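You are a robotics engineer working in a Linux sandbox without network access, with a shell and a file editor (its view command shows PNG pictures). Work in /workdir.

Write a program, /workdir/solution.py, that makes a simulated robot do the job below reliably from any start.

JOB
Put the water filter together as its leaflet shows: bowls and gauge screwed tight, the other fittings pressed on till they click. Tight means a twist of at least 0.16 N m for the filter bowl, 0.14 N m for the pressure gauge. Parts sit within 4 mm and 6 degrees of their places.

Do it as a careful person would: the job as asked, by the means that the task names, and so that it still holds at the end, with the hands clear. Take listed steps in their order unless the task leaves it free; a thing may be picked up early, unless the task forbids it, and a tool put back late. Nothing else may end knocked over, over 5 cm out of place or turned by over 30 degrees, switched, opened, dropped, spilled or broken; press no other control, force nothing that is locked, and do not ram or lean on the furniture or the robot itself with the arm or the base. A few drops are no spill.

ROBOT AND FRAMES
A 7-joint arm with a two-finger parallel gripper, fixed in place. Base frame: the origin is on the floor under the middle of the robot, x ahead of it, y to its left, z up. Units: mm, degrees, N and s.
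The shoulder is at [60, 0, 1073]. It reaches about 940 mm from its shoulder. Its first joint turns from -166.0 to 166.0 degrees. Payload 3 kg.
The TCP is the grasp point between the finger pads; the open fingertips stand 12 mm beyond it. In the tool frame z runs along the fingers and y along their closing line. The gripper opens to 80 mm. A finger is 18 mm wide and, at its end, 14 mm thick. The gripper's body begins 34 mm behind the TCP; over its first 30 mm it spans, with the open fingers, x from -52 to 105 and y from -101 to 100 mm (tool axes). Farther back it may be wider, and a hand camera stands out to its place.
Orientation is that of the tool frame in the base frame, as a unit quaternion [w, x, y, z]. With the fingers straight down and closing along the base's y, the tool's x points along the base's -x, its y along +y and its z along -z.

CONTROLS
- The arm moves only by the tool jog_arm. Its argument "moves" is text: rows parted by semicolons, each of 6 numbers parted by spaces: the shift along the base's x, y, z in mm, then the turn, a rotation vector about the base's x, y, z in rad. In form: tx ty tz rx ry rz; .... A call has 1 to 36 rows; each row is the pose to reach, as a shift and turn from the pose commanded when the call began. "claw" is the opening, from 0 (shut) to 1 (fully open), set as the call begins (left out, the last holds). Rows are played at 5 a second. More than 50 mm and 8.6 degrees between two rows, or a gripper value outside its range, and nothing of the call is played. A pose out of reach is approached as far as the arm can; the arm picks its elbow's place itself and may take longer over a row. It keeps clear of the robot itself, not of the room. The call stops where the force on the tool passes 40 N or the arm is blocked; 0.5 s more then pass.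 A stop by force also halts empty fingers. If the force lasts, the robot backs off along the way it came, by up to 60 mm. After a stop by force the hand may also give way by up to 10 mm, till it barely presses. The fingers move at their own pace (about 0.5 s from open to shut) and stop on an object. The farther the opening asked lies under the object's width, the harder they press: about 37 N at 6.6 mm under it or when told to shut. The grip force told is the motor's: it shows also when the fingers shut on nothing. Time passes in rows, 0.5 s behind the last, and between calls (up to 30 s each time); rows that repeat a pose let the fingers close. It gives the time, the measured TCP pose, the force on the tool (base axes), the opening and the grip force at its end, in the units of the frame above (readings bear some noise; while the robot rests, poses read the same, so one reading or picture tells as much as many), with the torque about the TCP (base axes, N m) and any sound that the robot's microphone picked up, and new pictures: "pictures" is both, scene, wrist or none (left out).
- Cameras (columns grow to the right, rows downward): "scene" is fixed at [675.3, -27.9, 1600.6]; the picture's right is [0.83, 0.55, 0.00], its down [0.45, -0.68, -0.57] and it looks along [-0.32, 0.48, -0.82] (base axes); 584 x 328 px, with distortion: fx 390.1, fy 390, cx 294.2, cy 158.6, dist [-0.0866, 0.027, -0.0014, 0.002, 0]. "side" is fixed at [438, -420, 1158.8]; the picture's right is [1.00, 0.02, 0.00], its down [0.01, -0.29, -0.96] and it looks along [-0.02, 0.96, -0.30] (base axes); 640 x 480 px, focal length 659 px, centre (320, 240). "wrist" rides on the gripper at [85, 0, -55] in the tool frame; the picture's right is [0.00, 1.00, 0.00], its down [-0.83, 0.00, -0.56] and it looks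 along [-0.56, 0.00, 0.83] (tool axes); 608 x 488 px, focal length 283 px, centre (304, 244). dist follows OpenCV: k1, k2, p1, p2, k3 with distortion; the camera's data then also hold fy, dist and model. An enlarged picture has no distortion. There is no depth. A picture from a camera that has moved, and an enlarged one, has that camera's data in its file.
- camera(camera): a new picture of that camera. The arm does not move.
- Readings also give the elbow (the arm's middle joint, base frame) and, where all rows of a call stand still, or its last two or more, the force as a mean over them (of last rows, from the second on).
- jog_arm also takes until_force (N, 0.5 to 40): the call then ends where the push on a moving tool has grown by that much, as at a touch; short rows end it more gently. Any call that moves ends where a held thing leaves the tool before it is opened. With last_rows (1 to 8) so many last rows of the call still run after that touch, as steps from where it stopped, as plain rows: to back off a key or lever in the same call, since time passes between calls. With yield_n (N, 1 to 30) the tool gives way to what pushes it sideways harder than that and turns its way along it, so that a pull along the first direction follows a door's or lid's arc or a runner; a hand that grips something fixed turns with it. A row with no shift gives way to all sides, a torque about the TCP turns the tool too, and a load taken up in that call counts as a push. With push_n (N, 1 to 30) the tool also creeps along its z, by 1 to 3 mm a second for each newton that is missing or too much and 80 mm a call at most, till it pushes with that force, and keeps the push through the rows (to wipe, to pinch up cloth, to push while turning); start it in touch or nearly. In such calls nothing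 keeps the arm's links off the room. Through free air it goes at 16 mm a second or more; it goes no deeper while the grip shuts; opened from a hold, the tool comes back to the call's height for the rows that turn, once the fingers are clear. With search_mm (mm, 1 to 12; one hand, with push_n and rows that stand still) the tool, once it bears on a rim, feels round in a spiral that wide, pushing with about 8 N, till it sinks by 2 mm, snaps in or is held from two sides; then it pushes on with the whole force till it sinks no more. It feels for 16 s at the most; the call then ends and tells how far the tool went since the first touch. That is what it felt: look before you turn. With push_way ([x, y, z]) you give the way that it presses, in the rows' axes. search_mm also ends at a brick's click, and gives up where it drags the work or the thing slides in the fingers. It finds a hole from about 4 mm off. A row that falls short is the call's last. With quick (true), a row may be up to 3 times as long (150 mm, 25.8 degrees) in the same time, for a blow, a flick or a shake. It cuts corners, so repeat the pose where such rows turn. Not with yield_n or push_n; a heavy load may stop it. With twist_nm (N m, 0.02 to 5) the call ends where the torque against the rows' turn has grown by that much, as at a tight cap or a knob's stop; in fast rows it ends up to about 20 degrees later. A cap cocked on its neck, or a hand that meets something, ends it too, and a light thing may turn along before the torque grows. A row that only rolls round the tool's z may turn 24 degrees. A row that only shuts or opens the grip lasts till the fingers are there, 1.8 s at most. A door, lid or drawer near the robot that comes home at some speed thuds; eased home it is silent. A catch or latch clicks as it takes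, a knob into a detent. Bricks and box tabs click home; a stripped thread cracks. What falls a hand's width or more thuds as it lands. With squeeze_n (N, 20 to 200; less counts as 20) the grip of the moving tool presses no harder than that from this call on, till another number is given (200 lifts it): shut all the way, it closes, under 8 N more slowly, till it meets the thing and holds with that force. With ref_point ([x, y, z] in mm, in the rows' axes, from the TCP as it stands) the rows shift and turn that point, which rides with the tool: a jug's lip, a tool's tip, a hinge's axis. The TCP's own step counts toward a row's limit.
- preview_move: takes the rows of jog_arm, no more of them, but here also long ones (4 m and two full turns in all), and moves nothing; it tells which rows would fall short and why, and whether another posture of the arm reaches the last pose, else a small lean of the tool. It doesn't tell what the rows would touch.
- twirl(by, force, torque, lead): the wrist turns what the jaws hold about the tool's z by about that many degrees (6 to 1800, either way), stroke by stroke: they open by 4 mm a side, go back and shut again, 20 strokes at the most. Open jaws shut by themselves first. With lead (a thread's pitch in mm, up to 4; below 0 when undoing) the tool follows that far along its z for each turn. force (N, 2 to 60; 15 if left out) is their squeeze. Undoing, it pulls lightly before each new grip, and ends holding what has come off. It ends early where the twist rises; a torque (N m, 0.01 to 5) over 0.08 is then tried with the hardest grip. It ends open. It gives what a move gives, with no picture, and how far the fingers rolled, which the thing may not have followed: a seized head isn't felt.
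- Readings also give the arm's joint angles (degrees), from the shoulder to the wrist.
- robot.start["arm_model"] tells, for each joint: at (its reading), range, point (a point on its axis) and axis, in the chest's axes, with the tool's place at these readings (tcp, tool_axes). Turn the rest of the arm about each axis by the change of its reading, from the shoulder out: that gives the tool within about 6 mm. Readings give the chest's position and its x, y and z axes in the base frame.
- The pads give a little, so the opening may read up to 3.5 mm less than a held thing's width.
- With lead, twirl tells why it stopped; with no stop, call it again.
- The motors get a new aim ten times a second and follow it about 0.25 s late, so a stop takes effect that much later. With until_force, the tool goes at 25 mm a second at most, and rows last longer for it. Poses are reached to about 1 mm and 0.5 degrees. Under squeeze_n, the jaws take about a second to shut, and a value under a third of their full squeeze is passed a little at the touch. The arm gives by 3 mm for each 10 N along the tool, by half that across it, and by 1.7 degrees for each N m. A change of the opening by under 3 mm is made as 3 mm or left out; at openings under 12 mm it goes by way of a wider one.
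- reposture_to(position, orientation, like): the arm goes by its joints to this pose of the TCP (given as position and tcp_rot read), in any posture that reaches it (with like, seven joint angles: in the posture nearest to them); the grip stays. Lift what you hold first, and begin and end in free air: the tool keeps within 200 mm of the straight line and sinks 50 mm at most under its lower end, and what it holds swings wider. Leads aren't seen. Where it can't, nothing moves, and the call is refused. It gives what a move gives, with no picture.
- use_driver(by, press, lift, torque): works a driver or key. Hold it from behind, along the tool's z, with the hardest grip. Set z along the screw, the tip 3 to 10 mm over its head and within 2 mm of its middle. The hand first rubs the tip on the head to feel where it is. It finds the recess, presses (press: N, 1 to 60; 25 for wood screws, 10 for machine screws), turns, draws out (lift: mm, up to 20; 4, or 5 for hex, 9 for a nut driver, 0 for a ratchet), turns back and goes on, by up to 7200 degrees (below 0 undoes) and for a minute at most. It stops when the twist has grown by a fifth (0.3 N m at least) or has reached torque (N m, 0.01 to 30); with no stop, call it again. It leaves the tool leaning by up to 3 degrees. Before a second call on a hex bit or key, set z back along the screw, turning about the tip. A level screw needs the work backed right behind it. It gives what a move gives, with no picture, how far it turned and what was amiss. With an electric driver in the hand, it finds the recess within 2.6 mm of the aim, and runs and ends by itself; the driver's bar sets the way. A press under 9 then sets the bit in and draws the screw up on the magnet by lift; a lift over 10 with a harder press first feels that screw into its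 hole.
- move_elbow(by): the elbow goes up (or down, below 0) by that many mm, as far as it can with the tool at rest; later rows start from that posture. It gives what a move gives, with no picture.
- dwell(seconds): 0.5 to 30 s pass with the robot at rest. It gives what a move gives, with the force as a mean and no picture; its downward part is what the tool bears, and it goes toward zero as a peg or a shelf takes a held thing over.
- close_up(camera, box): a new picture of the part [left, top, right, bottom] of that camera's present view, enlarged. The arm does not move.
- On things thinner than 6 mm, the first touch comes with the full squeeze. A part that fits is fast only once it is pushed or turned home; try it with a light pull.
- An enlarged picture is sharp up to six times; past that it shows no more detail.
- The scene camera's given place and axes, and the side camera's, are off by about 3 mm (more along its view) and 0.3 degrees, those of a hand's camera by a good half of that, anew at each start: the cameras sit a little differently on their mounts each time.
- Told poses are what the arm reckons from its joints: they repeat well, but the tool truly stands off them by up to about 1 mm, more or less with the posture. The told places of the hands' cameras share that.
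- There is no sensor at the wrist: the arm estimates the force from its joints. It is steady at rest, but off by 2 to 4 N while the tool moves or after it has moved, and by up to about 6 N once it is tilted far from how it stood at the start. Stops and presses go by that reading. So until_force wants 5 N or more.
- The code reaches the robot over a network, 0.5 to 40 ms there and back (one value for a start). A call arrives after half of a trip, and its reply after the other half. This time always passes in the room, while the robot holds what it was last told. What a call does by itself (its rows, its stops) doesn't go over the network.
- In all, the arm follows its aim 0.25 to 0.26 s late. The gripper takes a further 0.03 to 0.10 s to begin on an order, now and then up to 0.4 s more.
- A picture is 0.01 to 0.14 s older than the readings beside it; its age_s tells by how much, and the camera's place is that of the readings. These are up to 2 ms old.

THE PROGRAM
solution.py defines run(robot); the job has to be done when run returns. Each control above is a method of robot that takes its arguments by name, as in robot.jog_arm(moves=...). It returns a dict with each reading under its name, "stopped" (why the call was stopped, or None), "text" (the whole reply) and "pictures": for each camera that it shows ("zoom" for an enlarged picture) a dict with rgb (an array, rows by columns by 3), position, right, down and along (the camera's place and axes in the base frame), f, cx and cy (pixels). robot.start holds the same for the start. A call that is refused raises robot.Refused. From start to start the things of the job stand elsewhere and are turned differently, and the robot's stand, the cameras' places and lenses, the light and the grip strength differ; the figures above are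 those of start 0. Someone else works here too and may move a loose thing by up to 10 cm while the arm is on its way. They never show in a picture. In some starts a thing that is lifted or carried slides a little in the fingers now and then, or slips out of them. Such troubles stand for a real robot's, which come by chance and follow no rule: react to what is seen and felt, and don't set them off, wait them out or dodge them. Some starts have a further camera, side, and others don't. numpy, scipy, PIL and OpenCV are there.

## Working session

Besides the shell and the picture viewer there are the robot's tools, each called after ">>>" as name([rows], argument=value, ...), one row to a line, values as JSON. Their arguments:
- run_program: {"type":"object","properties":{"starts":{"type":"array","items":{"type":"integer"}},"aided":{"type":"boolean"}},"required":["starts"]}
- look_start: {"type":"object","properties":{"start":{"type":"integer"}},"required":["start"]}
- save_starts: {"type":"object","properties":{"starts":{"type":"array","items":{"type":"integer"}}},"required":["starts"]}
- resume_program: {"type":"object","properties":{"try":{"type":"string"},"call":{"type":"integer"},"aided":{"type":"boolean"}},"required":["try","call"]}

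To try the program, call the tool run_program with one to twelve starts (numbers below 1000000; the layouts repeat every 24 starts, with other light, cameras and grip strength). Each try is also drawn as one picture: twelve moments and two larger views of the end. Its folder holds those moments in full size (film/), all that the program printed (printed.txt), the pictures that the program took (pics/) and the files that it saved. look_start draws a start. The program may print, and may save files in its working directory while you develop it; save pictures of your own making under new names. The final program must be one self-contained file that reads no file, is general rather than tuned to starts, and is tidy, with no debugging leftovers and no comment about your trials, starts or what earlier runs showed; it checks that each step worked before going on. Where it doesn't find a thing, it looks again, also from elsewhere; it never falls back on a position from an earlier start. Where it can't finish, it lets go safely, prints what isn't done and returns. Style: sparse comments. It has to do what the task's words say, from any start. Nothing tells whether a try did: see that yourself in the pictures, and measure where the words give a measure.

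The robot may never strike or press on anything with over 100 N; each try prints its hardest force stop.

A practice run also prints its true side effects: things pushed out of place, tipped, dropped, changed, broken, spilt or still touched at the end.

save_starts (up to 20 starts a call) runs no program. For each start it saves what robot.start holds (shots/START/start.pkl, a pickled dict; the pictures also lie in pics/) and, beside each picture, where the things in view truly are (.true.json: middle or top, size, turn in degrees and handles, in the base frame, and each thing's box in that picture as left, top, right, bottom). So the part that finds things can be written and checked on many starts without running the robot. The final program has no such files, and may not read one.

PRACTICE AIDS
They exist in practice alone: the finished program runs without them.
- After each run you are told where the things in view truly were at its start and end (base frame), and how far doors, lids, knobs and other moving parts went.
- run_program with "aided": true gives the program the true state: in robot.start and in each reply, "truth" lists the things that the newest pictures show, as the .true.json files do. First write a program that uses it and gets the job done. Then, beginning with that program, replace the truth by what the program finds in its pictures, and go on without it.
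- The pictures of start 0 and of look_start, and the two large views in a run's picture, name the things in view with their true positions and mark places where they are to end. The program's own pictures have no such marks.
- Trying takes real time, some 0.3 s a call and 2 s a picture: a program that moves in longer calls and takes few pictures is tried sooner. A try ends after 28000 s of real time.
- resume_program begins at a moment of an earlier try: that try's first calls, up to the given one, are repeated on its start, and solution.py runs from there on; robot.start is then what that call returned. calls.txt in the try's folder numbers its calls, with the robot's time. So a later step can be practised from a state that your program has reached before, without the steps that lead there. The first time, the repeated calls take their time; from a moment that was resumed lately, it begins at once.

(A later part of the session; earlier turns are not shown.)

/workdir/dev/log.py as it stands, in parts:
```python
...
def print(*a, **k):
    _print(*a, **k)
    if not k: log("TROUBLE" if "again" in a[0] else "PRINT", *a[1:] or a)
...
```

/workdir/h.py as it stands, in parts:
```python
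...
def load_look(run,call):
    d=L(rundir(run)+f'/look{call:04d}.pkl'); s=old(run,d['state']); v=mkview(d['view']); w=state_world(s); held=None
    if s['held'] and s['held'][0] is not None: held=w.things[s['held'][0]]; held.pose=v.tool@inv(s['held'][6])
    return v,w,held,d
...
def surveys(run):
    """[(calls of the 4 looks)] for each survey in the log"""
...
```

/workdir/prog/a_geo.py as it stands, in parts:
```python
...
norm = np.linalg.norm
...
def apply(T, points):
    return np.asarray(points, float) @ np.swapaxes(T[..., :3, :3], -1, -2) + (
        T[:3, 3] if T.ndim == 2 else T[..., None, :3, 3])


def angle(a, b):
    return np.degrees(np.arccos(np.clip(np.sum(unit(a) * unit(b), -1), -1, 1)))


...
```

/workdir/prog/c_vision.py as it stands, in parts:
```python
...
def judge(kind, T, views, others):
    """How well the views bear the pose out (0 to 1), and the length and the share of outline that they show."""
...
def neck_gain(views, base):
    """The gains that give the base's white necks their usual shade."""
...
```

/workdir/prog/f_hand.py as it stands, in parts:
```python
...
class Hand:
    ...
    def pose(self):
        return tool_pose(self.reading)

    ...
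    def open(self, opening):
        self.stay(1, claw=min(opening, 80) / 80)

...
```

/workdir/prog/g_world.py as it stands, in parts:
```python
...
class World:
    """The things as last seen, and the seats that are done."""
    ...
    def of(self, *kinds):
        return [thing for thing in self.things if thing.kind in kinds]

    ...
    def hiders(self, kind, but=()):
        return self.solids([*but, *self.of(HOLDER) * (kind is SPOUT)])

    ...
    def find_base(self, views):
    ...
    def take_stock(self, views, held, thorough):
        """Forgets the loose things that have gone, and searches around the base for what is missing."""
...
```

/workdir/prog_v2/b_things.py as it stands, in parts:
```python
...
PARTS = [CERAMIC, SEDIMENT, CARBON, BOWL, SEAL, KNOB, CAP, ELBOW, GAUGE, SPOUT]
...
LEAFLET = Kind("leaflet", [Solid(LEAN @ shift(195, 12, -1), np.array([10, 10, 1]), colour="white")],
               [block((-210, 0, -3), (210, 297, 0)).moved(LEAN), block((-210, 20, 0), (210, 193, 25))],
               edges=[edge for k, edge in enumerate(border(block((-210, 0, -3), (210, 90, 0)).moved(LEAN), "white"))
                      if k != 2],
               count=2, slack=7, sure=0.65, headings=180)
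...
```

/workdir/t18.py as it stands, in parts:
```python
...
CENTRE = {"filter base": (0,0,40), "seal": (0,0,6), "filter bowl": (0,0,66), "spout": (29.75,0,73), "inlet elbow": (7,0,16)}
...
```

```bash
cd /workdir && cat h.py dev/log.py dev/drop.py build.sh v.sh t7.py t18.py; ls runs | tail -30
```

```text
# common offline harness: exec(open('/workdir/h.py').read())
import sys,time,pickle,glob,json,os,re
exec(''.join(open(f).read()+'\n' for f in sorted(glob.glob('/workdir/prog/*.py'))))
from PIL import Image
np.set_printoptions(precision=1,suppress=True,linewidth=160)
def L(f): return pickle.load(open(f,'rb'))
def save(n,im): Image.fromarray(im).save('/workdir/tmp/'+n+'.png')
ALL=[BASE,LEAFLET,HOLDER,*LIDS,*PARTS]
arm=Arm(L('/workdir/shots/0/start.pkl'))
def kind_of(n,c): return [k for k in ALL if k.name==n and (n!='jar lid' or k.marks[0].colour==c)][0]
def mkview(d):
    v=View.__new__(View); v.__dict__.update(d); v.u8=d['rgb']; v.rgb=np.float32(d['rgb']); v.size=np.array(v.rgb.shape[1::-1])
    v.fingers=[Solid(v.tool@s.frame,s.half+1.5) for s in fingers(d.get('opening',80))]; return v
def draw(v,things,s=2):
    im=cv2.resize(np.uint8(np.clip(v.rgb,0,255)),None,fx=s,fy=s,interpolation=cv2.INTER_CUBIC)
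    for t in things:
        if not (t.kind.marks or t.kind.edges): continue
        oth=[x for o in things if o is not t for x in o.solids]+v.fingers
        P=seen_outline(t.kind,t.pose,v,oth)[0]
        for u in v.project(P)[0]: cv2.circle(im,(int((u[0]+.5)*s),int((u[1]+.5)*s)),1 if s>1.5 else 0,(0,255,0),-1)
    return im
def rundir(run): return glob.glob(f'/workdir/runs/{run}*')[0]
def state_world(s):
    w=World(arm); arm.mishaps=[]
    w.things=[Thing(ALL[k],T,None if i is None else SEATS[i],tu,x[-1] if x else 0) for k,T,i,tu,*x in s['things']]; w.done=[SEATS[i] for i in s['done']]; w.ground=s['ground']
    if w.of(BASE): w.base=w.of(BASE)[0]; w.base.kind=assembly(w.done); w.site=w.base.pose
    return w
def old(run,s):
    if int(run[:3])<=22:
        sw=lambda i:{10:11,11:10}.get(i,i)
        s['things']=[(k,T,sw(i),tu) for k,T,i,tu in s['things']]; s['done']=[sw(i) for i in s['done']]
        if s['held']: s['held']=(s['held'][0],sw(s['held'][1]),*s['held'][2:])
    return s
def load_state(run,k): s=old(run,L(rundir(run)+'/states.pkl')[k]); return state_world(s),s
def load_look(run,call):
    d=L(rundir(run)+f'/look{call:04d}.pkl'); s=old(run,d['state']); v=mkview(d['view']); w=state_world(s); held=None
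    if s['held'] and s['held'][0] is not None: held=w.things[s['held'][0]]; held.pose=v.tool@inv(s['held'][6])
    return v,w,held,d
def looks(run): return sorted(int(f[-8:-4]) for f in glob.glob(rundir(run)+'/look*.pkl'))
def world_of(s):
    w=World(arm); arm.mishaps=[]; w.things=[Thing(kind_of(n,c),T) for n,c,T in L(f'/workdir/tmp/worlds/{s}.pkl')]; w.base=w.of(BASE)[0]; w.site=w.base.pose
    w.ground=cv2.convexHull(np.float32([t.pose[:2,3] if t.kind is LEAFLET else t.middle[:2] for t in w.things]))
    return w
def any_world(a): return load_state(a.split(':')[0],int(a.split(':')[1]))[0] if ':' in a else world_of(int(a))
def lean(T): return int(angle(-T[:3,2],Z))
def solids(things): return [s for t in things for s in t.solids]
COL={'red':(255,40,40),'orange':(255,150,0),'green':(0,200,0),'blue':(60,60,255),'black':(0,0,0),'white':(255,255,255),'clear':(150,200,255),'yellow':(255,255,0),None:(120,120,120)}
def top(things,s=0.5,label='',ground=None):
    e=unit([t for t in things if t.kind is LEAFLET or t.kind.name=='filter base'][0].pose[:2,3]-[60,0]); n=np.array([e[1],-e[0]])
    im=np.full((int(700*s),int(960*s),3),(190,160,130),np.uint8)
    def px(p): p=p[...,:2]-[60,0]; return np.stack([(p@n+480)*s,(1000-p@e)*s],-1)
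    for r in (500,600,700,800,900): cv2.circle(im,tuple(int(x) for x in px(np.array([60,0.]))),int(r*s),(160,130,100) if r!=800 else (100,60,40),1)
    for so in sorted(solids(things),key=lambda so:so.surface(30)[:,2].max()):
        cv2.fillConvexPoly(im,cv2.convexHull(px(so.surface(5)).astype(np.int32)),COL.get(so.colour,(200,200,200)))
    if ground is not None: cv2.polylines(im,[px(ground.reshape(-1,2)).astype(np.int32)],True,(255,0,255),1)
    cv2.putText(im,label,(5,20),0,0.7,(0,0,0),2)
    return im
def grid(ims,cols):
    ims=list(ims)
    while len(ims)%cols: ims.append(ims[0]*0)
    return np.vstack([np.hstack(ims[i:i+cols]) for i in range(0,len(ims),cols)])
def why(P,T,relief):
    poses=T@P.kind.symmetries
    tools=(poses[:,None]@P.grasps).reshape(-1,4,4); op=np.tile(P.widths+GAP,len(poses))
    lean, slope = angle(tools[:, :3, 2], -Z), np.abs(90 - angle(tools[:, :3, 1], Z))
    ok=(lean<92)&(slope<20); tools,op,lean=tools[ok],op[ok],lean[ok]
    if not len(op): return 'no grasp'
    q,ok=arm.postures(tools); n0=len(ok); tools,op,q,lean=tools[ok],op[ok],q[ok],lean[ok]
    if not len(q): return 'no ik'
    own=Relief(Thing(P.kind,poses[0]).solids)
    tips, body = cloud(tools, finger_skin(op)), cloud(tools, HAND_SKIN)
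    joints = arm.forward(q)[1]
    links = np.concatenate([joints[:, 4:5] + share * (joints[:, 3:4] - joints[:, 4:5]) + LINK_SKIN for share in (0, 0.2, 0.4)], 1).transpose(2,0,1)
    T=dict(tipT=tips[2].min(1)>TABLE+1.5,bodyT=body[2].min(1)>TABLE+4,ownT=own.margins(tips)>0,ownB=own.margins(body)>1,links=relief.rise(links)<0,tips=relief.margins(tips)>0,body=relief.margins(body)>2)
    a=np.ones(len(q),bool); o=f'ik {len(q)}/{n0} lean {lean.min():.0f}-{lean.max():.0f} '
    for k,v in T.items(): a&=v; o+=f'{k} {a.sum()} '
    return o

def dump_world(w,name):
    pickle.dump(dict(things=[(0 if t is w.base else ALL.index(t.kind),t.pose,SEATS.index(t.seat) if t.seat else None,t.turned,t.doubts) for t in w.things],done=[SEATS.index(s) for s in w.done],ground=w.ground),open(f'/workdir/tmp/stuck_{name}.pkl','wb'))
_any_world=any_world
def any_world(a): return state_world(L(f'/workdir/tmp/stuck_{a[1:]}.pkl')) if a[0]=='@' else _any_world(a)
def surveys(run):
    """[(calls of the 4 looks)] for each survey in the log"""
    out=[]; cur=None
    for l in open(rundir(run)+'/log.txt'):
        if l.startswith('survey'): cur=[]; out.append(cur)
        elif l[0]=='[': cur=None
        elif cur is not None and "'wrist'}" in l and 'box' not in l and "'camera'" not in l: cur.append(int(re.search(r'#(\d+)',l)[1]))
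    return [c[-4:] for c in out if len(c)>=4]
import pickle, time, sys, traceback
np.set_printoptions(precision=1, suppress=True, linewidth=200)
ALL = [BASE, LEAFLET, HOLDER, *LIDS, *PARTS]
LOG, NCALL, JOB, STATES, LOOKS, RESUME = open("log.txt", "w"), [0], [None], [], [], None
def log(*a): print(*a, file=LOG, flush=True)
def kidx(k): return 0 if k.name == "filter base" else ALL.index(k)
def snapshot(job):
    w, m = job.world, job.held
    return dict(call=NCALL[0], things=[(kidx(t.kind), t.pose.copy(), SEATS.index(t.seat) if t.seat else None, t.turned, t.doubts) for t in w.things],
        placed=job.placed and w.things.index(job.placed), vantage=job.vantage, upset=job.upset,
        done=[SEATS.index(s) for s in w.done], ground=w.ground, offset=job.hand.offset, gain=job.hand.gain, search_at=job.search_at, troubles=job.troubles,
        arm=job.hand.arm.__dict__, held=m and (w.things.index(m.thing) if m.thing in w.things else None, SEATS.index(m.seat) if m.seat else None, m.goal, m.rest, m.source, m.target, m.grasp, m.thing.kind.grips.index(m.grip), m.cost))
def restore(job, s):
    w = job.world
    w.things = [Thing(ALL[k], T, None if i is None else SEATS[i], *x) for k, T, i, *x in s["things"]]
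    w.done = [SEATS[i] for i in s["done"]]; w.ground = s["ground"]
    w.base = next((t for t in w.things if t.kind is BASE), None)
    if w.base: w.base.kind = assembly(w.done); w.site = w.base.pose
    job.placed, job.vantage, job.upset = s.get('placed') and w.things[s['placed']], s.get('vantage'), s.get('upset', False)
    job.hand.offset, job.hand.gain, job.search_at, job.troubles = s["offset"], s["gain"], s["search_at"], s["troubles"]
    if s["held"] and s["held"][0] is not None:
        i, seat, goal, rest, source, target, grasp, g, cost = s["held"]; t = w.things[i]
        job.held = Move(t, None if seat is None else SEATS[seat], goal, rest, source, target, grasp, t.kind.grips[g], cost)
CENTRE = {"filter base": (0,0,40), "seal": (0,0,6), "filter bowl": (0,0,66), "spout": (29.75,0,73), "inlet elbow": (7,0,16)}
def versus(thing):
    truth = JOB[0].hand.reading.get("truth") or []
    c = apply(thing.pose, CENTRE.get(thing.kind.name, thing.kind.middle))
    ts = [t for t in truth if thing.kind.name in t["name"]]
    if not ts: return ""
    t = min(ts, key=lambda t: norm(c - t["centre"]))
    return f"err {c - t['centre']} tilt {angle(thing.pose[:3,2], Z):.1f}/{t['tilt']} yaw {heading(thing.pose[:2,0]):.1f}/{t['yaw']}"
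def wrap(cls, name, before=None, after=None):
    f = getattr(cls, name)
    def g(self, *a, **k):
        x = before(self, *a, **k) if before else None
        r = f(self, *a, **k)
        if after: after(self, r, x, *a, **k)
        return r
    setattr(cls, name, g)
def after_call(h, r, x, control, **k):
    NCALL[0] += 1; d = h.reading
    if control == "preview_move":
        if "short" in d["text"]: log("  PREVIEW", d["text"][:150])
        return
    opts = {a: (round(b, 2) if isinstance(b, float) else b) for a, b in k.items() if a not in ("moves", "push_way", "box")}
    extra = [l for l in d["text"].splitlines() if "heard" in l or "felt" in l or "search" in l]
    log(f"    #{NCALL[0]} t{d['time']} n{k.get('moves', '').count(';') + 1} {opts} p{d['position']} F{d['ft_force']} Tz{d['wrist_torque'][2]} w{d['width']} g{d['grip_force']:.0f} q{[round(v) for v in d['joint angles']]}", (r or "")[:110], *extra)
wrap(Hand, "call", after=after_call)
def after_look(h, view, x, box=None):
    if not box:
        d = dict(view.__dict__); d.pop("fingers"); d["rgb"] = np.uint8(np.clip(view.rgb, 0, 255)); d["opening"] = h.width
        pickle.dump(dict(view=d, state=snapshot(JOB[0]), truth=h.reading.get("truth")), open(f"look{NCALL[0]:04d}.pkl", "wb"))
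wrap(Hand, "look", after=after_look)
def after_follow(w, r, T, thing, views):
    s = judge(thing.kind, thing.pose, views, w.solids([thing]))
    if r is False or len(views) == 1: log(f"  follow {thing.kind.name} {r} score {s[0]:.2f} share {s[2]:.2f} moved {thing.pose[:3,3] - T[:3,3]} {apart(T, thing.pose)[1]:.1f}", versus(thing))
wrap(World, "follow", lambda w, thing, views: thing.pose, after_follow)
wrap(Job, "lower", lambda job, tool, **k: (setattr(job.held.thing, "pose", job.hand.pose @ inv(job.held.grasp)), log("  in hand:", versus(job.held.thing))))
def lean_of(T): return int(angle(-T[:3, 2], Z))
def before_take(job, m): log(f"take {m.thing.kind.name} at {m.thing.middle} -> {m.goal} cost {m.cost:.1f} lean {lean_of(m.source @ m.grasp)},{lean_of(m.target @ m.grasp)} grip {m.thing.kind.grips.index(m.grip)}")
wrap(Job, "take", before_take)
wrap(Job, "drag", lambda job, m: log(f"drag {m.thing.kind.name} at {m.thing.middle} by {(m.target - m.source)[:2, 3]} cost {m.cost:.1f}"))
wrap(World, "refind", lambda w, t, v: t.pose, lambda w, r, T, t, v: log(f"  refind {t.kind.name} {r} doubts {t.doubts} moved {t.pose[:3,3] - T[:3,3]} {apart(T, t.pose)[1]:.1f}", versus(t)))
wrap(Job, "screw", lambda job, t: log("screw", t.kind.name), lambda job, r, x, t: log(f"  screwed {t.turned:.0f}"))
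wrap(Job, "deliver", lambda job: log("deliver", job.held.thing.kind.name, job.held.goal))
wrap(Job, "survey", lambda job: log("survey"), lambda job, r, x: log("  missing", [k.name for k in PARTS if job.world.wanted(k) > 0], "leaflets", len(job.world.of(LEAFLET))))
_print = print
def print(*a, **k):
    _print(*a, **k)
    if not k: log("TROUBLE" if "again" in a[0] else "PRINT", *a[1:] or a)
def before_advance(job):
    STATES.append(snapshot(job)); pickle.dump(STATES, open("states.pkl", "wb")); log(f"[{len(STATES) - 1}] call {NCALL[0]} cpu {time.process_time():.0f}")
wrap(Job, "advance", before_advance)
_init = Job.__init__
def init(job, robot):
    JOB[0] = job
    if RESUME is None: return _init(job, robot)
    s = pickle.loads(RESUME); NCALL[0] = s["call"]
    def arm_init(a, start): a.__dict__.update(s["arm"])
    Arm.__init__ = arm_init; Hand.calibrate = lambda h: True
    robot.start["pictures"] = {"scene": dict(position=[0, 0, 2000], along=[0, 0, -1])}
    _init(job, robot); restore(job, s)
Job.__init__ = init

_best_fit = best_fit
def best_fit(kind, starts, views, others, *how):
    R, score = _best_fit(kind, starts, views, others, *how)
    if len(how) > 1:
        T, spread, frame = starts[0], how[1], how[2]
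        s = judge(kind, R, views, others); d = inv(frame) @ R @ inv(T) @ frame; hand = False
        log(f"  fit {'hand' if hand else 'seat'} {kind.name} score {judge(kind, T, views, others)[0]:.2f}>{score:.2f} share {s[2]:.2f} by {d[:3,3]} {np.degrees(rotvec(d[:3,:3]))}", "" if hand else versus(Thing(kind, R)))
    return R, score
# provoked drops, development only
DROP_P, _rng = 0.22, [None]
_travel, _play = Job.travel, Hand.play
def travel(job, goal, floor=40):
    if _rng[0] is None: _rng[0] = np.random.default_rng(int(abs(job.hand.offset[0] * 1e6)) % 100000)
    job.hand.drop = bool(job.held and job.held.thing is not job.world.base and job.search_at is None and _rng[0].random() < DROP_P)
    _travel(job, goal, floor)
def play(hand, poses, **options):
    if getattr(hand, "drop", False):
        hand.drop = False
        k = int(min(len(poses) - 1, 2 + _rng[0].exponential(5)))
        _play(hand, poses[:k]); _play(hand, poses[k:k + 2], claw=min(1, (hand.width + 8) / 80)); hand.stay(2); hand.stay(2, claw=0)
        raise Trouble(f"PROVOKED drop of {JOB[0].held.thing.kind.name} at row {k}/{len(poses)} z {hand.pose[2,3] - TABLE:.0f}")
    return _play(hand, poses, **options)
Job.travel, Hand.play = travel, play
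#!/bin/bash
# build.sh [dev files...]: concatenates prog/*.py (and dev files) into solution.py
cd /workdir
python3 - "$@" <<'PY'
import sys,glob
parts=[open(f).read().strip('\n') for f in sorted(glob.glob('prog/*.py'))+sys.argv[1:]]
open('solution.py','w').write('\n\n\n'.join(parts)+'\n')
PY
python3 -m py_compile solution.py
#!/bin/bash
# v.sh RUN [grep -v pattern]: compact log
grep -v "^\[\|${2:-pictures\|preview}" /workdir/runs/$1*/log.txt | sed 's/np.float64//g; s/  */ /g; s/ -0\. / 0 /g; s/ 0\. / 0 /g; s/the commanded.*//; s/the force on the tool changed by as much as was asked/TOUCH/; s/stopped in //; s/ t[0-9.]* n/ n/; s/until_force/uf/; s/follow filter base/base/; s/ Tz[-0-9.]*//' | tr -d "'," | cut -c1-${W:-140}
exec(open('/workdir/wv.py').read().split("if __name__")[0])
import os; os.makedirs('tmp/worlds',exist_ok=True)
for s in map(int,sys.argv[1:]):
    vs=survey_views(s); ts=layout(s%24); w=World(None); t0=time.time(); out=[]
    w.search(BASE,vs[:1] if s>35 else vs,(np.zeros(2),1100)); w.base=w.things[0]; w.base.pose=fit(BASE,w.base.pose,vs,[],5)
    g=neck_gain(vs,w.base)
    for v in vs: v.rgb*=np.float32(g)
    c=w.base.pose[:2,3]
    for k in [BASE,LEAFLET,*LIDS,*PARTS]:
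        w.search(k,vs,(c+450*unit(c-[60,0]),700) if k is LEAFLET else (c,520)); f=w.of(k)
        sc=[judge(k,t.pose,vs,w.solids([t]+w.of(HOLDER)))[0] for t in f]
        if k in CENTRE:
            tt=[x for x in ts if NAMES.get(x['name']) is k]
            e=[min([norm(apply(t.pose,CENTRE[k])-x['centre'])+(50 if abs(angle(t.pose[:3,2],Z)-x['tilt'])>30 else 0) for x in tt]+[99]) for t in f]
            if min(sc+[1])<0.55 or max(e+[0])>5 or len(f)<k.count: out.append(k.name[:3]+k.name[-2:]+' '+','.join(f'{a:.2f}'[1:]+(f'!{x:.0f}' if x>5 else '') for a,x in zip(sc,e))+('MISS' if len(f)<k.count else ''))
        elif k is LEAFLET: out.append('L'+str([(round(float(a),2),*(inv(w.base.pose)@t.pose)[:2,3].round().astype(int).tolist()) for a,t in zip(sc,f)]))
        elif len(f)!=3: out.append(f'lids{len(f)}')
    pickle.dump([(t.kind.name,(t.kind.solids[0].colour),t.pose) for t in w.things],open(f'tmp/worlds/{s%24}.pkl','wb'))
    print(s,f'{time.time()-t0:.0f}s',' '.join(out),flush=True)
exec(open('/workdir/h.py').read())
CENTRE = {"filter base": (0,0,40), "seal": (0,0,6), "filter bowl": (0,0,66), "spout": (29.75,0,73), "inlet elbow": (7,0,16)}
def versus(thing,truth):
    c = apply(thing.pose, CENTRE.get(thing.kind.name, thing.kind.middle))
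    ts = [t for t in truth if thing.kind.name in t["name"]]
    if not ts: return "none"
    t = min(ts, key=lambda t: norm(c - t["centre"]))
    return f"at {c.round()} err {c - t['centre']} tilt {angle(thing.pose[:3,2], Z):.0f}/{t['tilt']}"
if __name__=='__main__':
  for a in sys.argv[1:]:
    run,call=a.split(':'); cs=[c for c in surveys(run) if int(call) in c][0]
    Ls=[load_look(run,c) for c in cs]; views=[l[0] for l in Ls]; truth=[t for l in Ls for t in l[3]['truth']]
    w=Ls[-1][1]; w.find_base(views); n=list(w.things); t0=time.time(); w.take_stock(views,Ls[-1][2],True)
    print(a,f'{time.time()-t0:.0f}s',[(t.kind.name,bool(t.seat),versus(t,truth)) for t in w.things if t not in n],'missing',[k.name for k in PARTS if w.wanted(k)>0],flush=True)
022_start59
022_start60
023_start57
024_start59
025_start59
026_start59
027_start51
028_start50
028_start63
028_start67
028_start68
028_start70
029_start67
030_start72
030_start73
030_start77
030_start78
030_start80
030_start81
031_start72
032_start72
033_start72
034_start80
035_start75
035_start76
035_start79
035_start82
035_start83
035_start84
036_start82
```

```bash
cd /workdir && ./build.sh dev/log.py && ls runs/036_start82 | head -30 && tail -5 runs/036_start82/log.txt | cut -c1-200
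```

```text
calls.txt
film
film.png
log.txt
printed.txt
solution.py
    #180 t350.7 n13 {} p[411.2, 772.5, 1059.9] F[0.5, -0.5, -3.8] Tz0.12 w38.6 g33 q[61, 51, 11, 50, -13, 58, -169] 
```

>>> run_program(starts=[85,86,88,89,90,93,95], aided=true)

```text
start 85: the program ran to its end; ended at 1132 s after 532 calls; force stops 0; side effects: none; picture: runs/037_start85/film.png
truly, at the start (base frame, mm): filter base middle [456.0, 600.0, 770.0], turned -48.0 degrees; cartridge seal middle [417.0, 460.0, 736.0], turned -133.0 degrees; sediment cartridge middle [342.0, 546.0, 777.0], turned -51.0 degrees; cartridge seal middle [356.0, 398.0, 736.0], turned -154.0 degrees; carbon cartridge middle [266.0, 793.0, 777.0], turned -141.0 degrees; cartridge seal middle [326.0, 449.0, 736.0], turned -83.0 degrees; ceramic cartridge middle [492.0, 715.0, 777.0], turned 136.0 degrees; filter bowl middle [690.0, 458.0, 758.0], turned 109.0 degrees; filter bowl middle [604.0, 408.0, 758.0], turned -70.0 degrees; filter bowl middle [467.0, 377.0, 758.0], turned 150.0 degrees; inlet elbow middle [237.0, 705.0, 740.0], turned 32.0 degrees; pressure gauge middle [367.0, 804.0, 744.0], turned -118.0 degrees; drain cap middle [54.0, 716.0, 740.0], turned 58.0 degrees; tap knob middle [245.0, 527.0, 742.0], turned 150.0 degrees; filter spout middle [418.0, 310.0, 815.0], turned -45.0 degrees; spout holder middle [415.0, 313.0, 743.0], turned -45.0 degrees
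truly, at the end (base frame, mm): filter base middle [456.0, 597.0, 770.0], turned -49.0 degrees; cartridge seal middle [530.0, 550.0, 784.0], turned 179.0 degrees; sediment cartridge middle [420.0, 679.0, 837.0], turned -115.0 degrees; cartridge seal middle [420.0, 678.0, 784.0], turned -86.0 degrees; carbon cartridge middle [476.0, 614.0, 837.0], turned -160.0 degrees; cartridge seal middle [475.0, 614.0, 784.0], turned -72.0 degrees; ceramic cartridge middle [530.0, 551.0, 837.0], turned 133.0 degrees; filter bowl middle [531.0, 550.0, 828.0], turned -56.0 degrees; filter bowl middle [475.0, 614.0, 828.0], turned -78.0 degrees; filter bowl middle [420.0, 679.0, 828.0], turned -155.0 degrees; inlet elbow middle [351.0, 654.0, 778.0], turned -50.0 degrees; pressure gauge middle [390.0, 609.0, 776.0], turned -151.0 degrees; drain cap middle [424.0, 570.0, 772.0], turned -81.0 degrees; tap knob middle [458.0, 531.0, 774.0], turned -18.0 degrees; filter spout middle [511.0, 469.0, 836.0], turned -50.0 degrees; spout holder middle [416.0, 313.0, 743.0], turned -45.0 degrees
The filter is put together.

start 86: the program ran to its end; ended at 1515 s after 651 calls; force stops 0; side effects: none; picture: runs/037_start86/film.png
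truly, at the start (base frame, mm): filter base middle [690.0, -21.0, 770.0], turned -96.0 degrees; cartridge seal middle [518.0, -29.0, 736.0], turned -159.0 degrees; sediment cartridge middle [816.0, -51.0, 777.0], turned 177.0 degrees; cartridge seal middle [452.0, 38.0, 736.0], turned -32.0 degrees; carbon cartridge middle [814.0, 217.0, 777.0], turned -102.0 degrees; cartridge seal middle [690.0, 204.0, 736.0], turned 108.0 degrees; ceramic cartridge middle [540.0, 119.0, 777.0], turned -141.0 degrees; filter bowl middle [781.0, -267.0, 758.0], turned 22.0 degrees; filter bowl middle [819.0, -118.0, 758.0], turned 125.0 degrees; filter bowl middle [616.0, -215.0, 758.0], turned -5.0 degrees; inlet elbow middle [461.0, 146.0, 740.0], turned 33.0 degrees; pressure gauge middle [489.0, 262.0, 744.0], turned 127.0 degrees; drain cap middle [825.0, 21.0, 740.0], turned -136.0 degrees; tap knob middle [514.0, 23.0, 742.0], turned 11.0 degrees; filter spout middle [485.0, -169.0, 815.0], turned -88.0 degrees; jar lid middle [605.0, 361.0, 738.0], turned 0.0 degrees
truly, at the end (base frame, mm): filter base middle [692.0, -21.0, 770.0], turned -96.0 degrees; cartridge seal middle [709.0, -108.0, 784.0], turned -135.0 degrees; sediment cartridge middle [726.0, 60.0, 837.0], turned 127.0 degrees; cartridge seal middle [717.0, -24.0, 784.0], turned 120.0 degrees; carbon cartridge middle [718.0, -23.0, 837.0], turned -179.0 degrees; cartridge seal middle [726.0, 60.0, 784.0], turned -124.0 degrees; ceramic cartridge middle [710.0, -108.0, 837.0], turned -12.0 degrees; filter bowl middle [726.0, 61.0, 828.0], turned -60.0 degrees; filter bowl middle [709.0, -108.0, 828.0], turned -26.0 degrees; filter bowl middle [718.0, -24.0, 828.0], turned -57.0 degrees; inlet elbow middle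 [661.0, 93.0, 778.0], turned -96.0 degrees; pressure gauge middle [655.0, 35.0, 776.0], turned -101.0 degrees; drain cap middle [650.0, -17.0, 772.0], turned 129.0 degrees; tap knob middle [645.0, -69.0, 774.0], turned -114.0 degrees; filter spout middle [637.0, -150.0, 836.0], turned -96.0 degrees; spout holder middle [485.0, -165.0, 743.0], turned -88.0 degrees
Looking again: stopped in row 8: the held thing left the tool; the commanded pose is now the measured one
The filter is put together.

start 88: the program ran to its end; ended at 1146 s after 535 calls; force stops 0; side effects: none; picture: runs/037_start88/film.png
truly, at the start (base frame, mm): filter base middle [424.0, 573.0, 770.0], turned -45.0 degrees; cartridge seal middle [337.0, 817.0, 736.0], turned -101.0 degrees; sediment cartridge middle [177.0, 685.0, 777.0], turned -98.0 degrees; cartridge seal middle [227.0, 429.0, 736.0], turned -46.0 degrees; carbon cartridge middle [296.0, 695.0, 777.0], turned -61.0 degrees; cartridge seal middle [520.0, 662.0, 736.0], turned 39.0 degrees; ceramic cartridge middle [153.0, 508.0, 777.0], turned -87.0 degrees; filter bowl middle [451.0, 385.0, 758.0], turned -48.0 degrees; filter bowl middle [315.0, 488.0, 758.0], turned -53.0 degrees; filter bowl middle [638.0, 526.0, 758.0], turned 99.0 degrees; inlet elbow middle [158.0, 595.0, 740.0], turned 25.0 degrees; pressure gauge middle [115.0, 642.0, 744.0], turned 170.0 degrees; drain cap middle [354.0, 383.0, 740.0], turned 139.0 degrees; tap knob middle [287.0, 345.0, 742.0], turned -32.0 degrees; filter spout middle [412.0, 275.0, 815.0], turned -51.0 degrees; spout holder middle [410.0, 278.0, 743.0], turned -51.0 degrees
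truly, at the end (base frame, mm): filter base middle [424.0, 571.0, 770.0], turned -45.0 degrees; cartridge seal middle [502.0, 529.0, 784.0], turned -26.0 degrees; sediment cartridge middle [382.0, 649.0, 837.0], turned 8.0 degrees; cartridge seal middle [442.0, 589.0, 784.0], turned 2.0 degrees; carbon cartridge middle [442.0, 589.0, 837.0], turned 60.0 degrees; cartridge seal middle [382.0, 649.0, 784.0], turned 10.0 degrees; ceramic cartridge middle [502.0, 530.0, 837.0], turned -132.0 degrees; filter bowl middle [502.0, 529.0, 828.0], turned -24.0 degrees; filter bowl middle [442.0, 589.0, 828.0], turned -165.0 degrees; filter bowl middle [382.0, 649.0, 828.0], turned -142.0 degrees; inlet elbow middle [316.0, 620.0, 778.0], turned -46.0 degrees; pressure gauge middle [357.0, 578.0, 776.0], turned -40.0 degrees; drain cap middle [394.0, 541.0, 772.0], turned -71.0 degrees; tap knob middle [431.0, 505.0, 774.0], turned -166.0 degrees; filter spout middle [488.0, 447.0, 836.0], turned -46.0 degrees; spout holder middle [410.0, 278.0, 743.0], turned -51.0 degrees
Looking again: the filter bowl isn't where it was
The filter is put together.

start 89: the program ran to its end; ended at 1248 s after 609 calls; force stops 0; side effects: none; picture: runs/037_start89/film.png
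truly, at the start (base frame, mm): filter base middle [460.0, 467.0, 770.0], turned -45.0 degrees; cartridge seal middle [521.0, 608.0, 736.0], turned -120.0 degrees; sediment cartridge middle [347.0, 354.0, 777.0], turned 174.0 degrees; cartridge seal middle [622.0, 503.0, 736.0], turned 32.0 degrees; carbon cartridge middle [253.0, 572.0, 777.0], turned 149.0 degrees; cartridge seal middle [368.0, 601.0, 736.0], turned 138.0 degrees; ceramic cartridge middle [310.0, 623.0, 777.0], turned 61.0 degrees; filter bowl middle [719.0, 396.0, 758.0], turned 123.0 degrees; filter bowl middle [600.0, 357.0, 758.0], turned 44.0 degrees; filter bowl middle [555.0, 220.0, 758.0], turned -71.0 degrees; inlet elbow middle [418.0, 708.0, 740.0], turned 101.0 degrees; pressure gauge middle [270.0, 481.0, 744.0], turned 76.0 degrees; drain cap middle [422.0, 335.0, 740.0], turned -178.0 degrees; tap knob middle [323.0, 423.0, 742.0], turned -22.0 degrees; filter spout middle [426.0, 210.0, 815.0], turned -33.0 degrees; spout holder middle [423.0, 212.0, 743.0], turned -33.0 degrees
truly, at the end (base frame, mm): filter base middle [457.0, 464.0, 770.0], turned -44.0 degrees; cartridge seal middle [413.0, 541.0, 784.0], turned -134.0 degrees; sediment cartridge middle [414.0, 541.0, 837.0], turned 72.0 degrees; cartridge seal middle [474.0, 482.0, 784.0], turned -88.0 degrees; carbon cartridge middle [475.0, 482.0, 837.0], turned 61.0 degrees; cartridge seal middle [536.0, 424.0, 784.0], turned 79.0 degrees; ceramic cartridge middle [536.0, 424.0, 837.0], turned -148.0 degrees; filter bowl middle [536.0, 424.0, 828.0], turned -52.0 degrees; filter bowl middle [413.0, 541.0, 828.0], turned 91.0 degrees; filter bowl middle [475.0, 483.0, 828.0], turned -14.0 degrees; inlet elbow middle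 [347.0, 510.0, 778.0], turned -44.0 degrees; pressure gauge middle [390.0, 469.0, 776.0], turned -133.0 degrees; drain cap middle [428.0, 434.0, 772.0], turned -175.0 degrees; tap knob middle [465.0, 398.0, 774.0], turned -20.0 degrees; filter spout middle [524.0, 341.0, 836.0], turned -45.0 degrees; spout holder middle [423.0, 213.0, 743.0], turned -33.0 degrees
The filter is put together.

start 90: the program ran to its end; ended at 1059 s after 498 calls; force stops 0; side effects: none; picture: runs/037_start90/film.png
truly, at the start (base frame, mm): filter base middle [495.0, 502.0, 770.0], turned -45.0 degrees; cartridge seal middle [557.0, 609.0, 736.0], turned -170.0 degrees; sediment cartridge middle [319.0, 459.0, 777.0], turned -3.0 degrees; cartridge seal middle [366.0, 685.0, 736.0], turned 32.0 degrees; carbon cartridge middle [669.0, 504.0, 777.0], turned 167.0 degrees; cartridge seal middle [301.0, 653.0, 736.0], turned 93.0 degrees; ceramic cartridge middle [258.0, 499.0, 777.0], turned -56.0 degrees; filter bowl middle [743.0, 415.0, 758.0], turned -12.0 degrees; filter bowl middle [651.0, 357.0, 758.0], turned -46.0 degrees; filter bowl middle [579.0, 283.0, 758.0], turned -40.0 degrees; inlet elbow middle [220.0, 557.0, 740.0], turned 54.0 degrees; pressure gauge middle [373.0, 411.0, 744.0], turned 38.0 degrees; drain cap middle [273.0, 698.0, 740.0], turned 25.0 degrees; tap knob middle [243.0, 425.0, 742.0], turned 140.0 degrees; filter spout middle [487.0, 234.0, 815.0], turned -27.0 degrees; spout holder middle [484.0, 236.0, 743.0], turned -27.0 degrees
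truly, at the end (base frame, mm): filter base middle [490.0, 499.0, 770.0], turned -44.0 degrees; cartridge seal middle [447.0, 577.0, 784.0], turned -52.0 degrees; sediment cartridge middle [447.0, 577.0, 837.0], turned -61.0 degrees; cartridge seal middle [569.0, 458.0, 784.0], turned 51.0 degrees; carbon cartridge middle [508.0, 517.0, 837.0], turned -177.0 degrees; cartridge seal middle [508.0, 518.0, 784.0], turned 64.0 degrees; ceramic cartridge middle [569.0, 459.0, 837.0], turned 5.0 degrees; filter bowl middle [570.0, 458.0, 828.0], turned -39.0 degrees; filter bowl middle [509.0, 518.0, 828.0], turned -12.0 degrees; filter bowl middle [448.0, 577.0, 828.0], turned 2.0 degrees; inlet elbow middle [382.0, 546.0, 778.0], turned -45.0 degrees; pressure gauge middle [424.0, 505.0, 776.0], turned -20.0 degrees; drain cap middle [461.0, 469.0, 772.0], turned -34.0 degrees; tap knob middle [499.0, 433.0, 774.0], turned -38.0 degrees; filter spout middle [557.0, 375.0, 836.0], turned -46.0 degrees; spout holder middle [484.0, 236.0, 743.0], turned -27.0 degrees
The filter is put together.

start 93: the program ran to its end; ended at 1283 s after 613 calls; force stops 0; side effects: none; picture: runs/037_start93/film.png
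truly, at the start (base frame, mm): filter base middle [415.0, 501.0, 770.0], turned -41.0 degrees; cartridge seal middle [172.0, 489.0, 736.0], turned -78.0 degrees; sediment cartridge middle [521.0, 583.0, 777.0], turned -97.0 degrees; cartridge seal middle [88.0, 475.0, 736.0], turned 96.0 degrees; carbon cartridge middle [266.0, 459.0, 777.0], turned -126.0 degrees; cartridge seal middle [238.0, 563.0, 736.0], turned 65.0 degrees; ceramic cartridge middle [245.0, 334.0, 777.0], turned 36.0 degrees; filter bowl middle [429.0, 661.0, 758.0], turned 133.0 degrees; filter bowl middle [649.0, 420.0, 758.0], turned 153.0 degrees; filter bowl middle [518.0, 273.0, 758.0], turned 117.0 degrees; inlet elbow middle [249.0, 700.0, 740.0], turned -109.0 degrees; pressure gauge middle [29.0, 572.0, 744.0], turned -85.0 degrees; drain cap middle [307.0, 325.0, 740.0], turned -134.0 degrees; tap knob middle [467.0, 147.0, 742.0], turned -154.0 degrees; filter spout middle [407.0, 221.0, 815.0], turned -42.0 degrees; spout holder middle [405.0, 224.0, 743.0], turned -42.0 degrees
truly, at the end (base frame, mm): filter base middle [413.0, 499.0, 770.0], turned -41.0 degrees; cartridge seal middle [365.0, 573.0, 784.0], turned -30.0 degrees; sediment cartridge middle [366.0, 573.0, 837.0], turned 102.0 degrees; cartridge seal middle [494.0, 464.0, 784.0], turned 35.0 degrees; carbon cartridge middle [430.0, 519.0, 837.0], turned -137.0 degrees; cartridge seal middle [430.0, 519.0, 784.0], turned -82.0 degrees; ceramic cartridge middle [494.0, 464.0, 837.0], turned -169.0 degrees; filter bowl middle [495.0, 463.0, 828.0], turned -86.0 degrees; filter bowl middle [430.0, 519.0, 828.0], turned -116.0 degrees; filter bowl middle [366.0, 574.0, 828.0], turned -101.0 degrees; inlet elbow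 middle [302.0, 539.0, 778.0], turned -40.0 degrees; pressure gauge middle [347.0, 501.0, 776.0], turned 39.0 degrees; drain cap middle [386.0, 467.0, 772.0], turned 6.0 degrees; tap knob middle [426.0, 433.0, 774.0], turned 76.0 degrees; filter spout middle [487.0, 380.0, 836.0], turned -42.0 degrees; spout holder middle [405.0, 225.0, 743.0], turned -43.0 degrees
Looking again: stopped in row 12: the held thing left the tool; the commanded pose is now the measured one
The filter is put together.

start 95: the program ran to its end; ended at 1312 s after 622 calls; force stops 0; side effects: none; picture: runs/037_start95/film.png
truly, at the start (base frame, mm): filter base middle [443.0, 651.0, 770.0], turned -68.0 degrees; cartridge seal middle [290.0, 481.0, 736.0], turned -48.0 degrees; sediment cartridge middle [127.0, 734.0, 777.0], turned -53.0 degrees; cartridge seal middle [212.0, 752.0, 736.0], turned 41.0 degrees; carbon cartridge middle [317.0, 827.0, 777.0], turned -157.0 degrees; cartridge seal middle [227.0, 535.0, 736.0], turned 124.0 degrees; ceramic cartridge middle [76.0, 694.0, 777.0], turned -168.0 degrees; filter bowl middle [660.0, 524.0, 758.0], turned 68.0 degrees; filter bowl middle [416.0, 443.0, 758.0], turned -4.0 degrees; filter bowl middle [566.0, 428.0, 758.0], turned 112.0 degrees; inlet elbow middle [160.0, 678.0, 740.0], turned 4.0 degrees; pressure gauge middle [300.0, 566.0, 744.0], turned -99.0 degrees; drain cap middle [117.0, 559.0, 740.0], turned -30.0 degrees; tap knob middle [162.0, 526.0, 742.0], turned 27.0 degrees; filter spout middle [396.0, 297.0, 815.0], turned -43.0 degrees
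truly, at the end (base frame, mm): filter base middle [445.0, 650.0, 770.0], turned -67.0 degrees; cartridge seal middle [435.0, 738.0, 784.0], turned 36.0 degrees; sediment cartridge middle [435.0, 737.0, 837.0], turned 1.0 degrees; cartridge seal middle [469.0, 660.0, 784.0], turned 8.0 degrees; carbon cartridge middle [469.0, 660.0, 837.0], turned 166.0 degrees; cartridge seal middle [502.0, 582.0, 784.0], turned -136.0 degrees; ceramic cartridge middle [503.0, 583.0, 837.0], turned 81.0 degrees; filter bowl middle [503.0, 582.0, 828.0], turned -48.0 degrees; filter bowl middle [435.0, 738.0, 828.0], turned -173.0 degrees; filter bowl middle [469.0, 660.0, 828.0], turned -36.0 degrees; inlet elbow middle [362.0, 735.0, 778.0], turned -66.0 degrees; pressure gauge middle [386.0, 681.0, 776.0], turned 121.0 degrees; drain cap middle [407.0, 633.0, 772.0], turned -171.0 degrees; tap knob middle [427.0, 585.0, 774.0], turned 30.0 degrees; filter spout middle [459.0, 510.0, 836.0], turned -69.0 degrees; spout holder middle [394.0, 300.0, 743.0], turned -44.0 degrees
Looking again: stopped in row 7: the held thing left the tool; the commanded pose is now the measured one
Looking again: the tap knob wasn't caught
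Looking again: stopped in row 4: the held thing left the tool; the commanded pose is now the measured one
The filter is put together.
```

View /workdir/runs/037_start95/film.png

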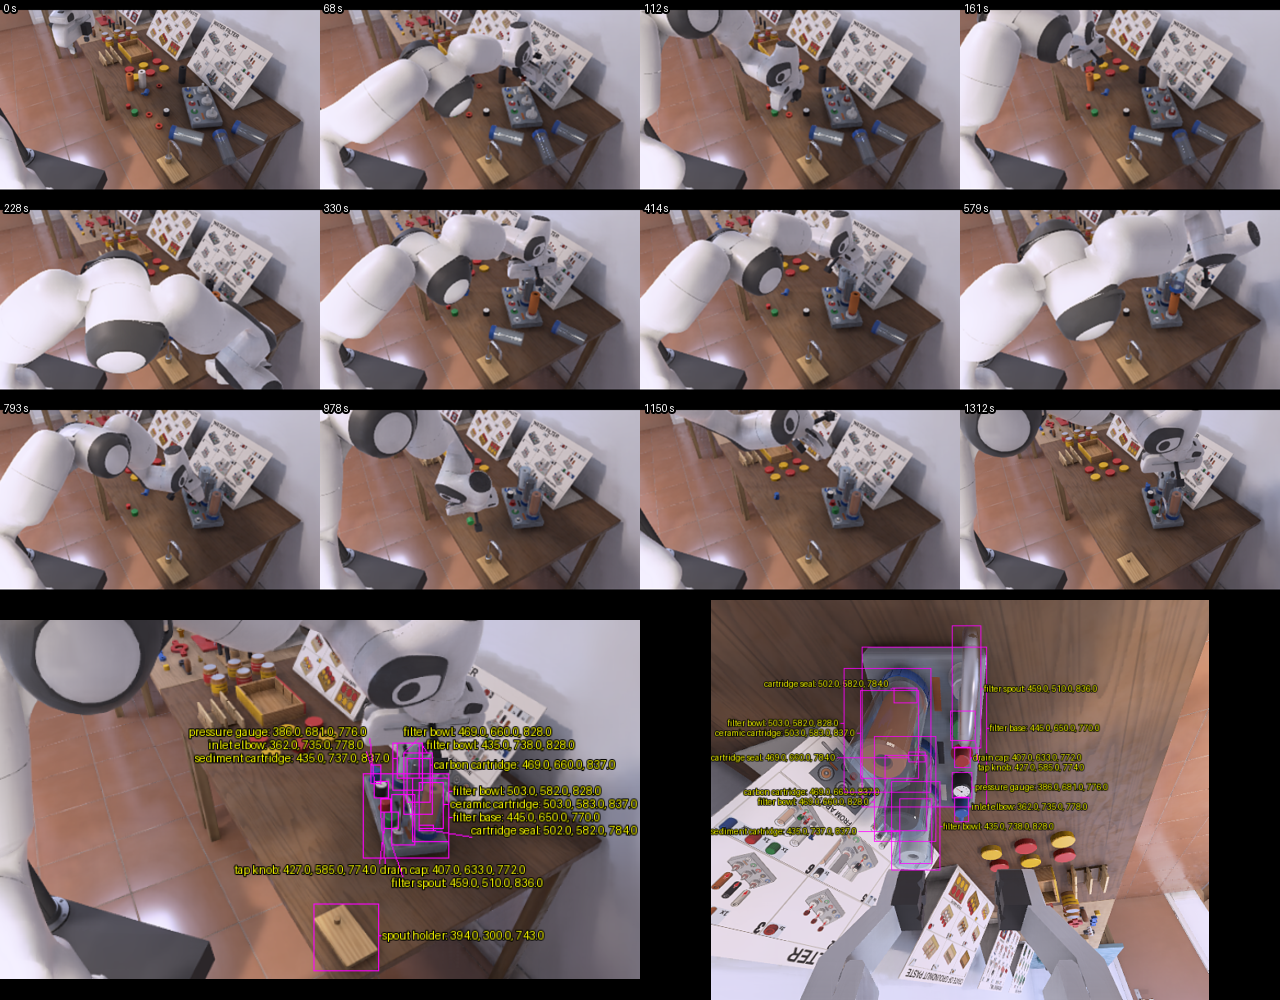

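```bash
cd /workdir && ls runs/037_start95 | grep -v look; for r in 85 86 88 89 90 93 95; do echo "$r: $(grep -a 'screwed' runs/037_start$r/log.txt | tr -d '\n') | $(grep -a 'missing' runs/037_start$r/log.txt | tr -d '\n')"; done; ls -d runs/*/ | wc -l; du -sh runs
```

```text
calls.txt
film
film.png
log.txt
pics
printed.txt
solution.py
states.pkl
85:   screwed 722  screwed 718  screwed 717  screwed 1083 |   missing [] leaflets 2  missing [] leaflets 2  missing [] leaflets 2  missing [] leaflets 2  missing [] leaflets 2
86:   screwed 720  screwed 719  screwed 722  screwed 1095 |   missing [] leaflets 2  missing [] leaflets 2  missing [] leaflets 2  missing [] leaflets 2  missing [] leaflets 2  missing [] leaflets 2  missing [] leaflets 2  missing [] leaflets 2  missing [] leaflets 2
88:   screwed 717  screwed 729  screwed 721  screwed 1082 |   missing [] leaflets 1  missing [] leaflets 1  missing [] leaflets 1  missing [] leaflets 1  missing [] leaflets 1
89:   screwed 719  screwed 721  screwed 720  screwed 1086 |   missing [] leaflets 2  missing [] leaflets 2  missing [] leaflets 2  missing [] leaflets 2  missing [] leaflets 2  missing [] leaflets 2  missing [] leaflets 2
90:   screwed 720  screwed 716  screwed 719  screwed 1108 |   missing [] leaflets 2  missing [] leaflets 2  missing [] leaflets 2
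93:   screwed 721  screwed 718  screwed 722  screwed 1081 |   missing [] leaflets 1  missing [] leaflets 1  missing [] leaflets 1  missing [] leaflets 1  missing [] leaflets 1  missing [] leaflets 1  missing [] leaflets 1  missing [] leaflets 1
95:   screwed 721  screwed 728  screwed 728  screwed 1086 |   missing [] leaflets 1  missing [] leaflets 1  missing [] leaflets 1  missing [] leaflets 1  missing [] leaflets 1  missing [] leaflets 1  missing [] leaflets 1
90
5.2G	runs
```

```bash
cd /workdir && cat > t20.py <<'EOF'
# first-survey detection test on logged runs: t20.py RUN...
exec(open('/workdir/t18.py').read().split("if __name__")[0])
def first_views(run):
    cs=surveys(run)[0]; Ls=[load_look(run,c) for c in cs]; views=[l[0] for l in Ls]
    truth={ (t['name'],tuple(np.round(t['centre']))):t for l in Ls for t in l[3]['truth'] or []}
    w=World(arm); w.find_base(views[:1]); w.find_base(views)
    g=neck_gain(views,w.base)
    for v in views: v.rgb*=np.float32(g)
    return w,views,list(truth.values())
def err(t,truth):
    c = apply(t.pose, CENTRE.get(t.kind.name, t.kind.middle))
    return min([norm(c-x['centre'])+(50 if abs(angle(t.pose[:3,2],Z)-x['tilt'])>30 and not t.kind.reversible else 0) for x in truth if t.kind.name in x['name']]+[99])
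if __name__=='__main__':
  for run in sys.argv[1:]:
    try: w,views,truth=first_views(run)
    except Exception as e: print(run,'n/a',repr(e)[:50]); continue
    t0=time.time(); w.take_stock(views,None,False); out=[]
    for k in PARTS:
        f=w.of(k); sc=[judge(k,t.pose,views,w.hiders(k,[t]))[0] for t in f]; e=[err(t,truth) for t in f]
        if min(sc+[1])<0.55 or max(e+[0])>5 or len(f)<k.count: out.append(k.name[:3]+k.name[-2:]+' '+','.join(f'{a:.2f}'[1:]+(f'!{x:.0f}' if x>5 else '') for a,x in zip(sc,e))+('MISS' if len(f)<k.count else ''))
    print(run,f'{time.time()-t0:.0f}s','L',len(w.of(LEAFLET)),' '.join(out),flush=True)
EOF
export OMP_NUM_THREADS=1; R=$(cd runs; ls -d 022* 028* 030* 035* 037*); echo $R | wc -w; (echo $R | xargs -n 1 -P 2 python3 t20.py > tmp/t20.txt 2>&1 &); sleep 570; cat tmp/t20.txt
```

```text
34
022_start49 62s L 1 cerge .98!5 filwl .82!5,.81!6,.65 inlow .94!6
022_start51 62s L 1 cerge .46 filwl .91,.74,.51
022_start52 62s L 1 filwl .91,.85MISS
022_start54 63s L 2 
022_start55 64s L 2 
022_start56 66s L 2 
022_start57 64s L 1 filwl .75!5,.77,.65 seaal .97,.95,.89!6
022_start58 65s L 2 
022_start59 64s L 1 
022_start60 63s L 2 spout MISS
028_start63 63s L 2 filwl .77,.68,.54
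028_start50 66s L 2 
028_start67 62s L 1 cerge .43 carge .54
028_start68 64s L 1 
028_start70 67s L 1 
030_start72 67s L 2 
```

```bash
cd /workdir && sleep 560; tail -n +17 tmp/t20.txt
```

```text
030_start73 62s L 2 
030_start77 62s L 2 cerge .48 filwl .76,.70MISS draap .46!51
030_start78 67s L 2 
030_start80 65s L 2 draap .58!53
035_start75 61s L 1 carge .55 filwl .95,.72MISS
030_start81 63s L 1 
035_start76 61s L 1 cerge MISS carge MISS filwl .74,.52MISS spout MISS
035_start79 61s L 2 
035_start82 62s L 2 
035_start83 61s L 1 
035_start84 65s L 2 
037_start85 66s L 2 
037_start88 61s L 1 
037_start86 63s L 2 filwl .94,.86,.68!7
037_start90 64s L 2 filwl .66,.63,.53
037_start89 65s L 2 
037_start95 62s L 1 
037_start93 65s L 1 
```

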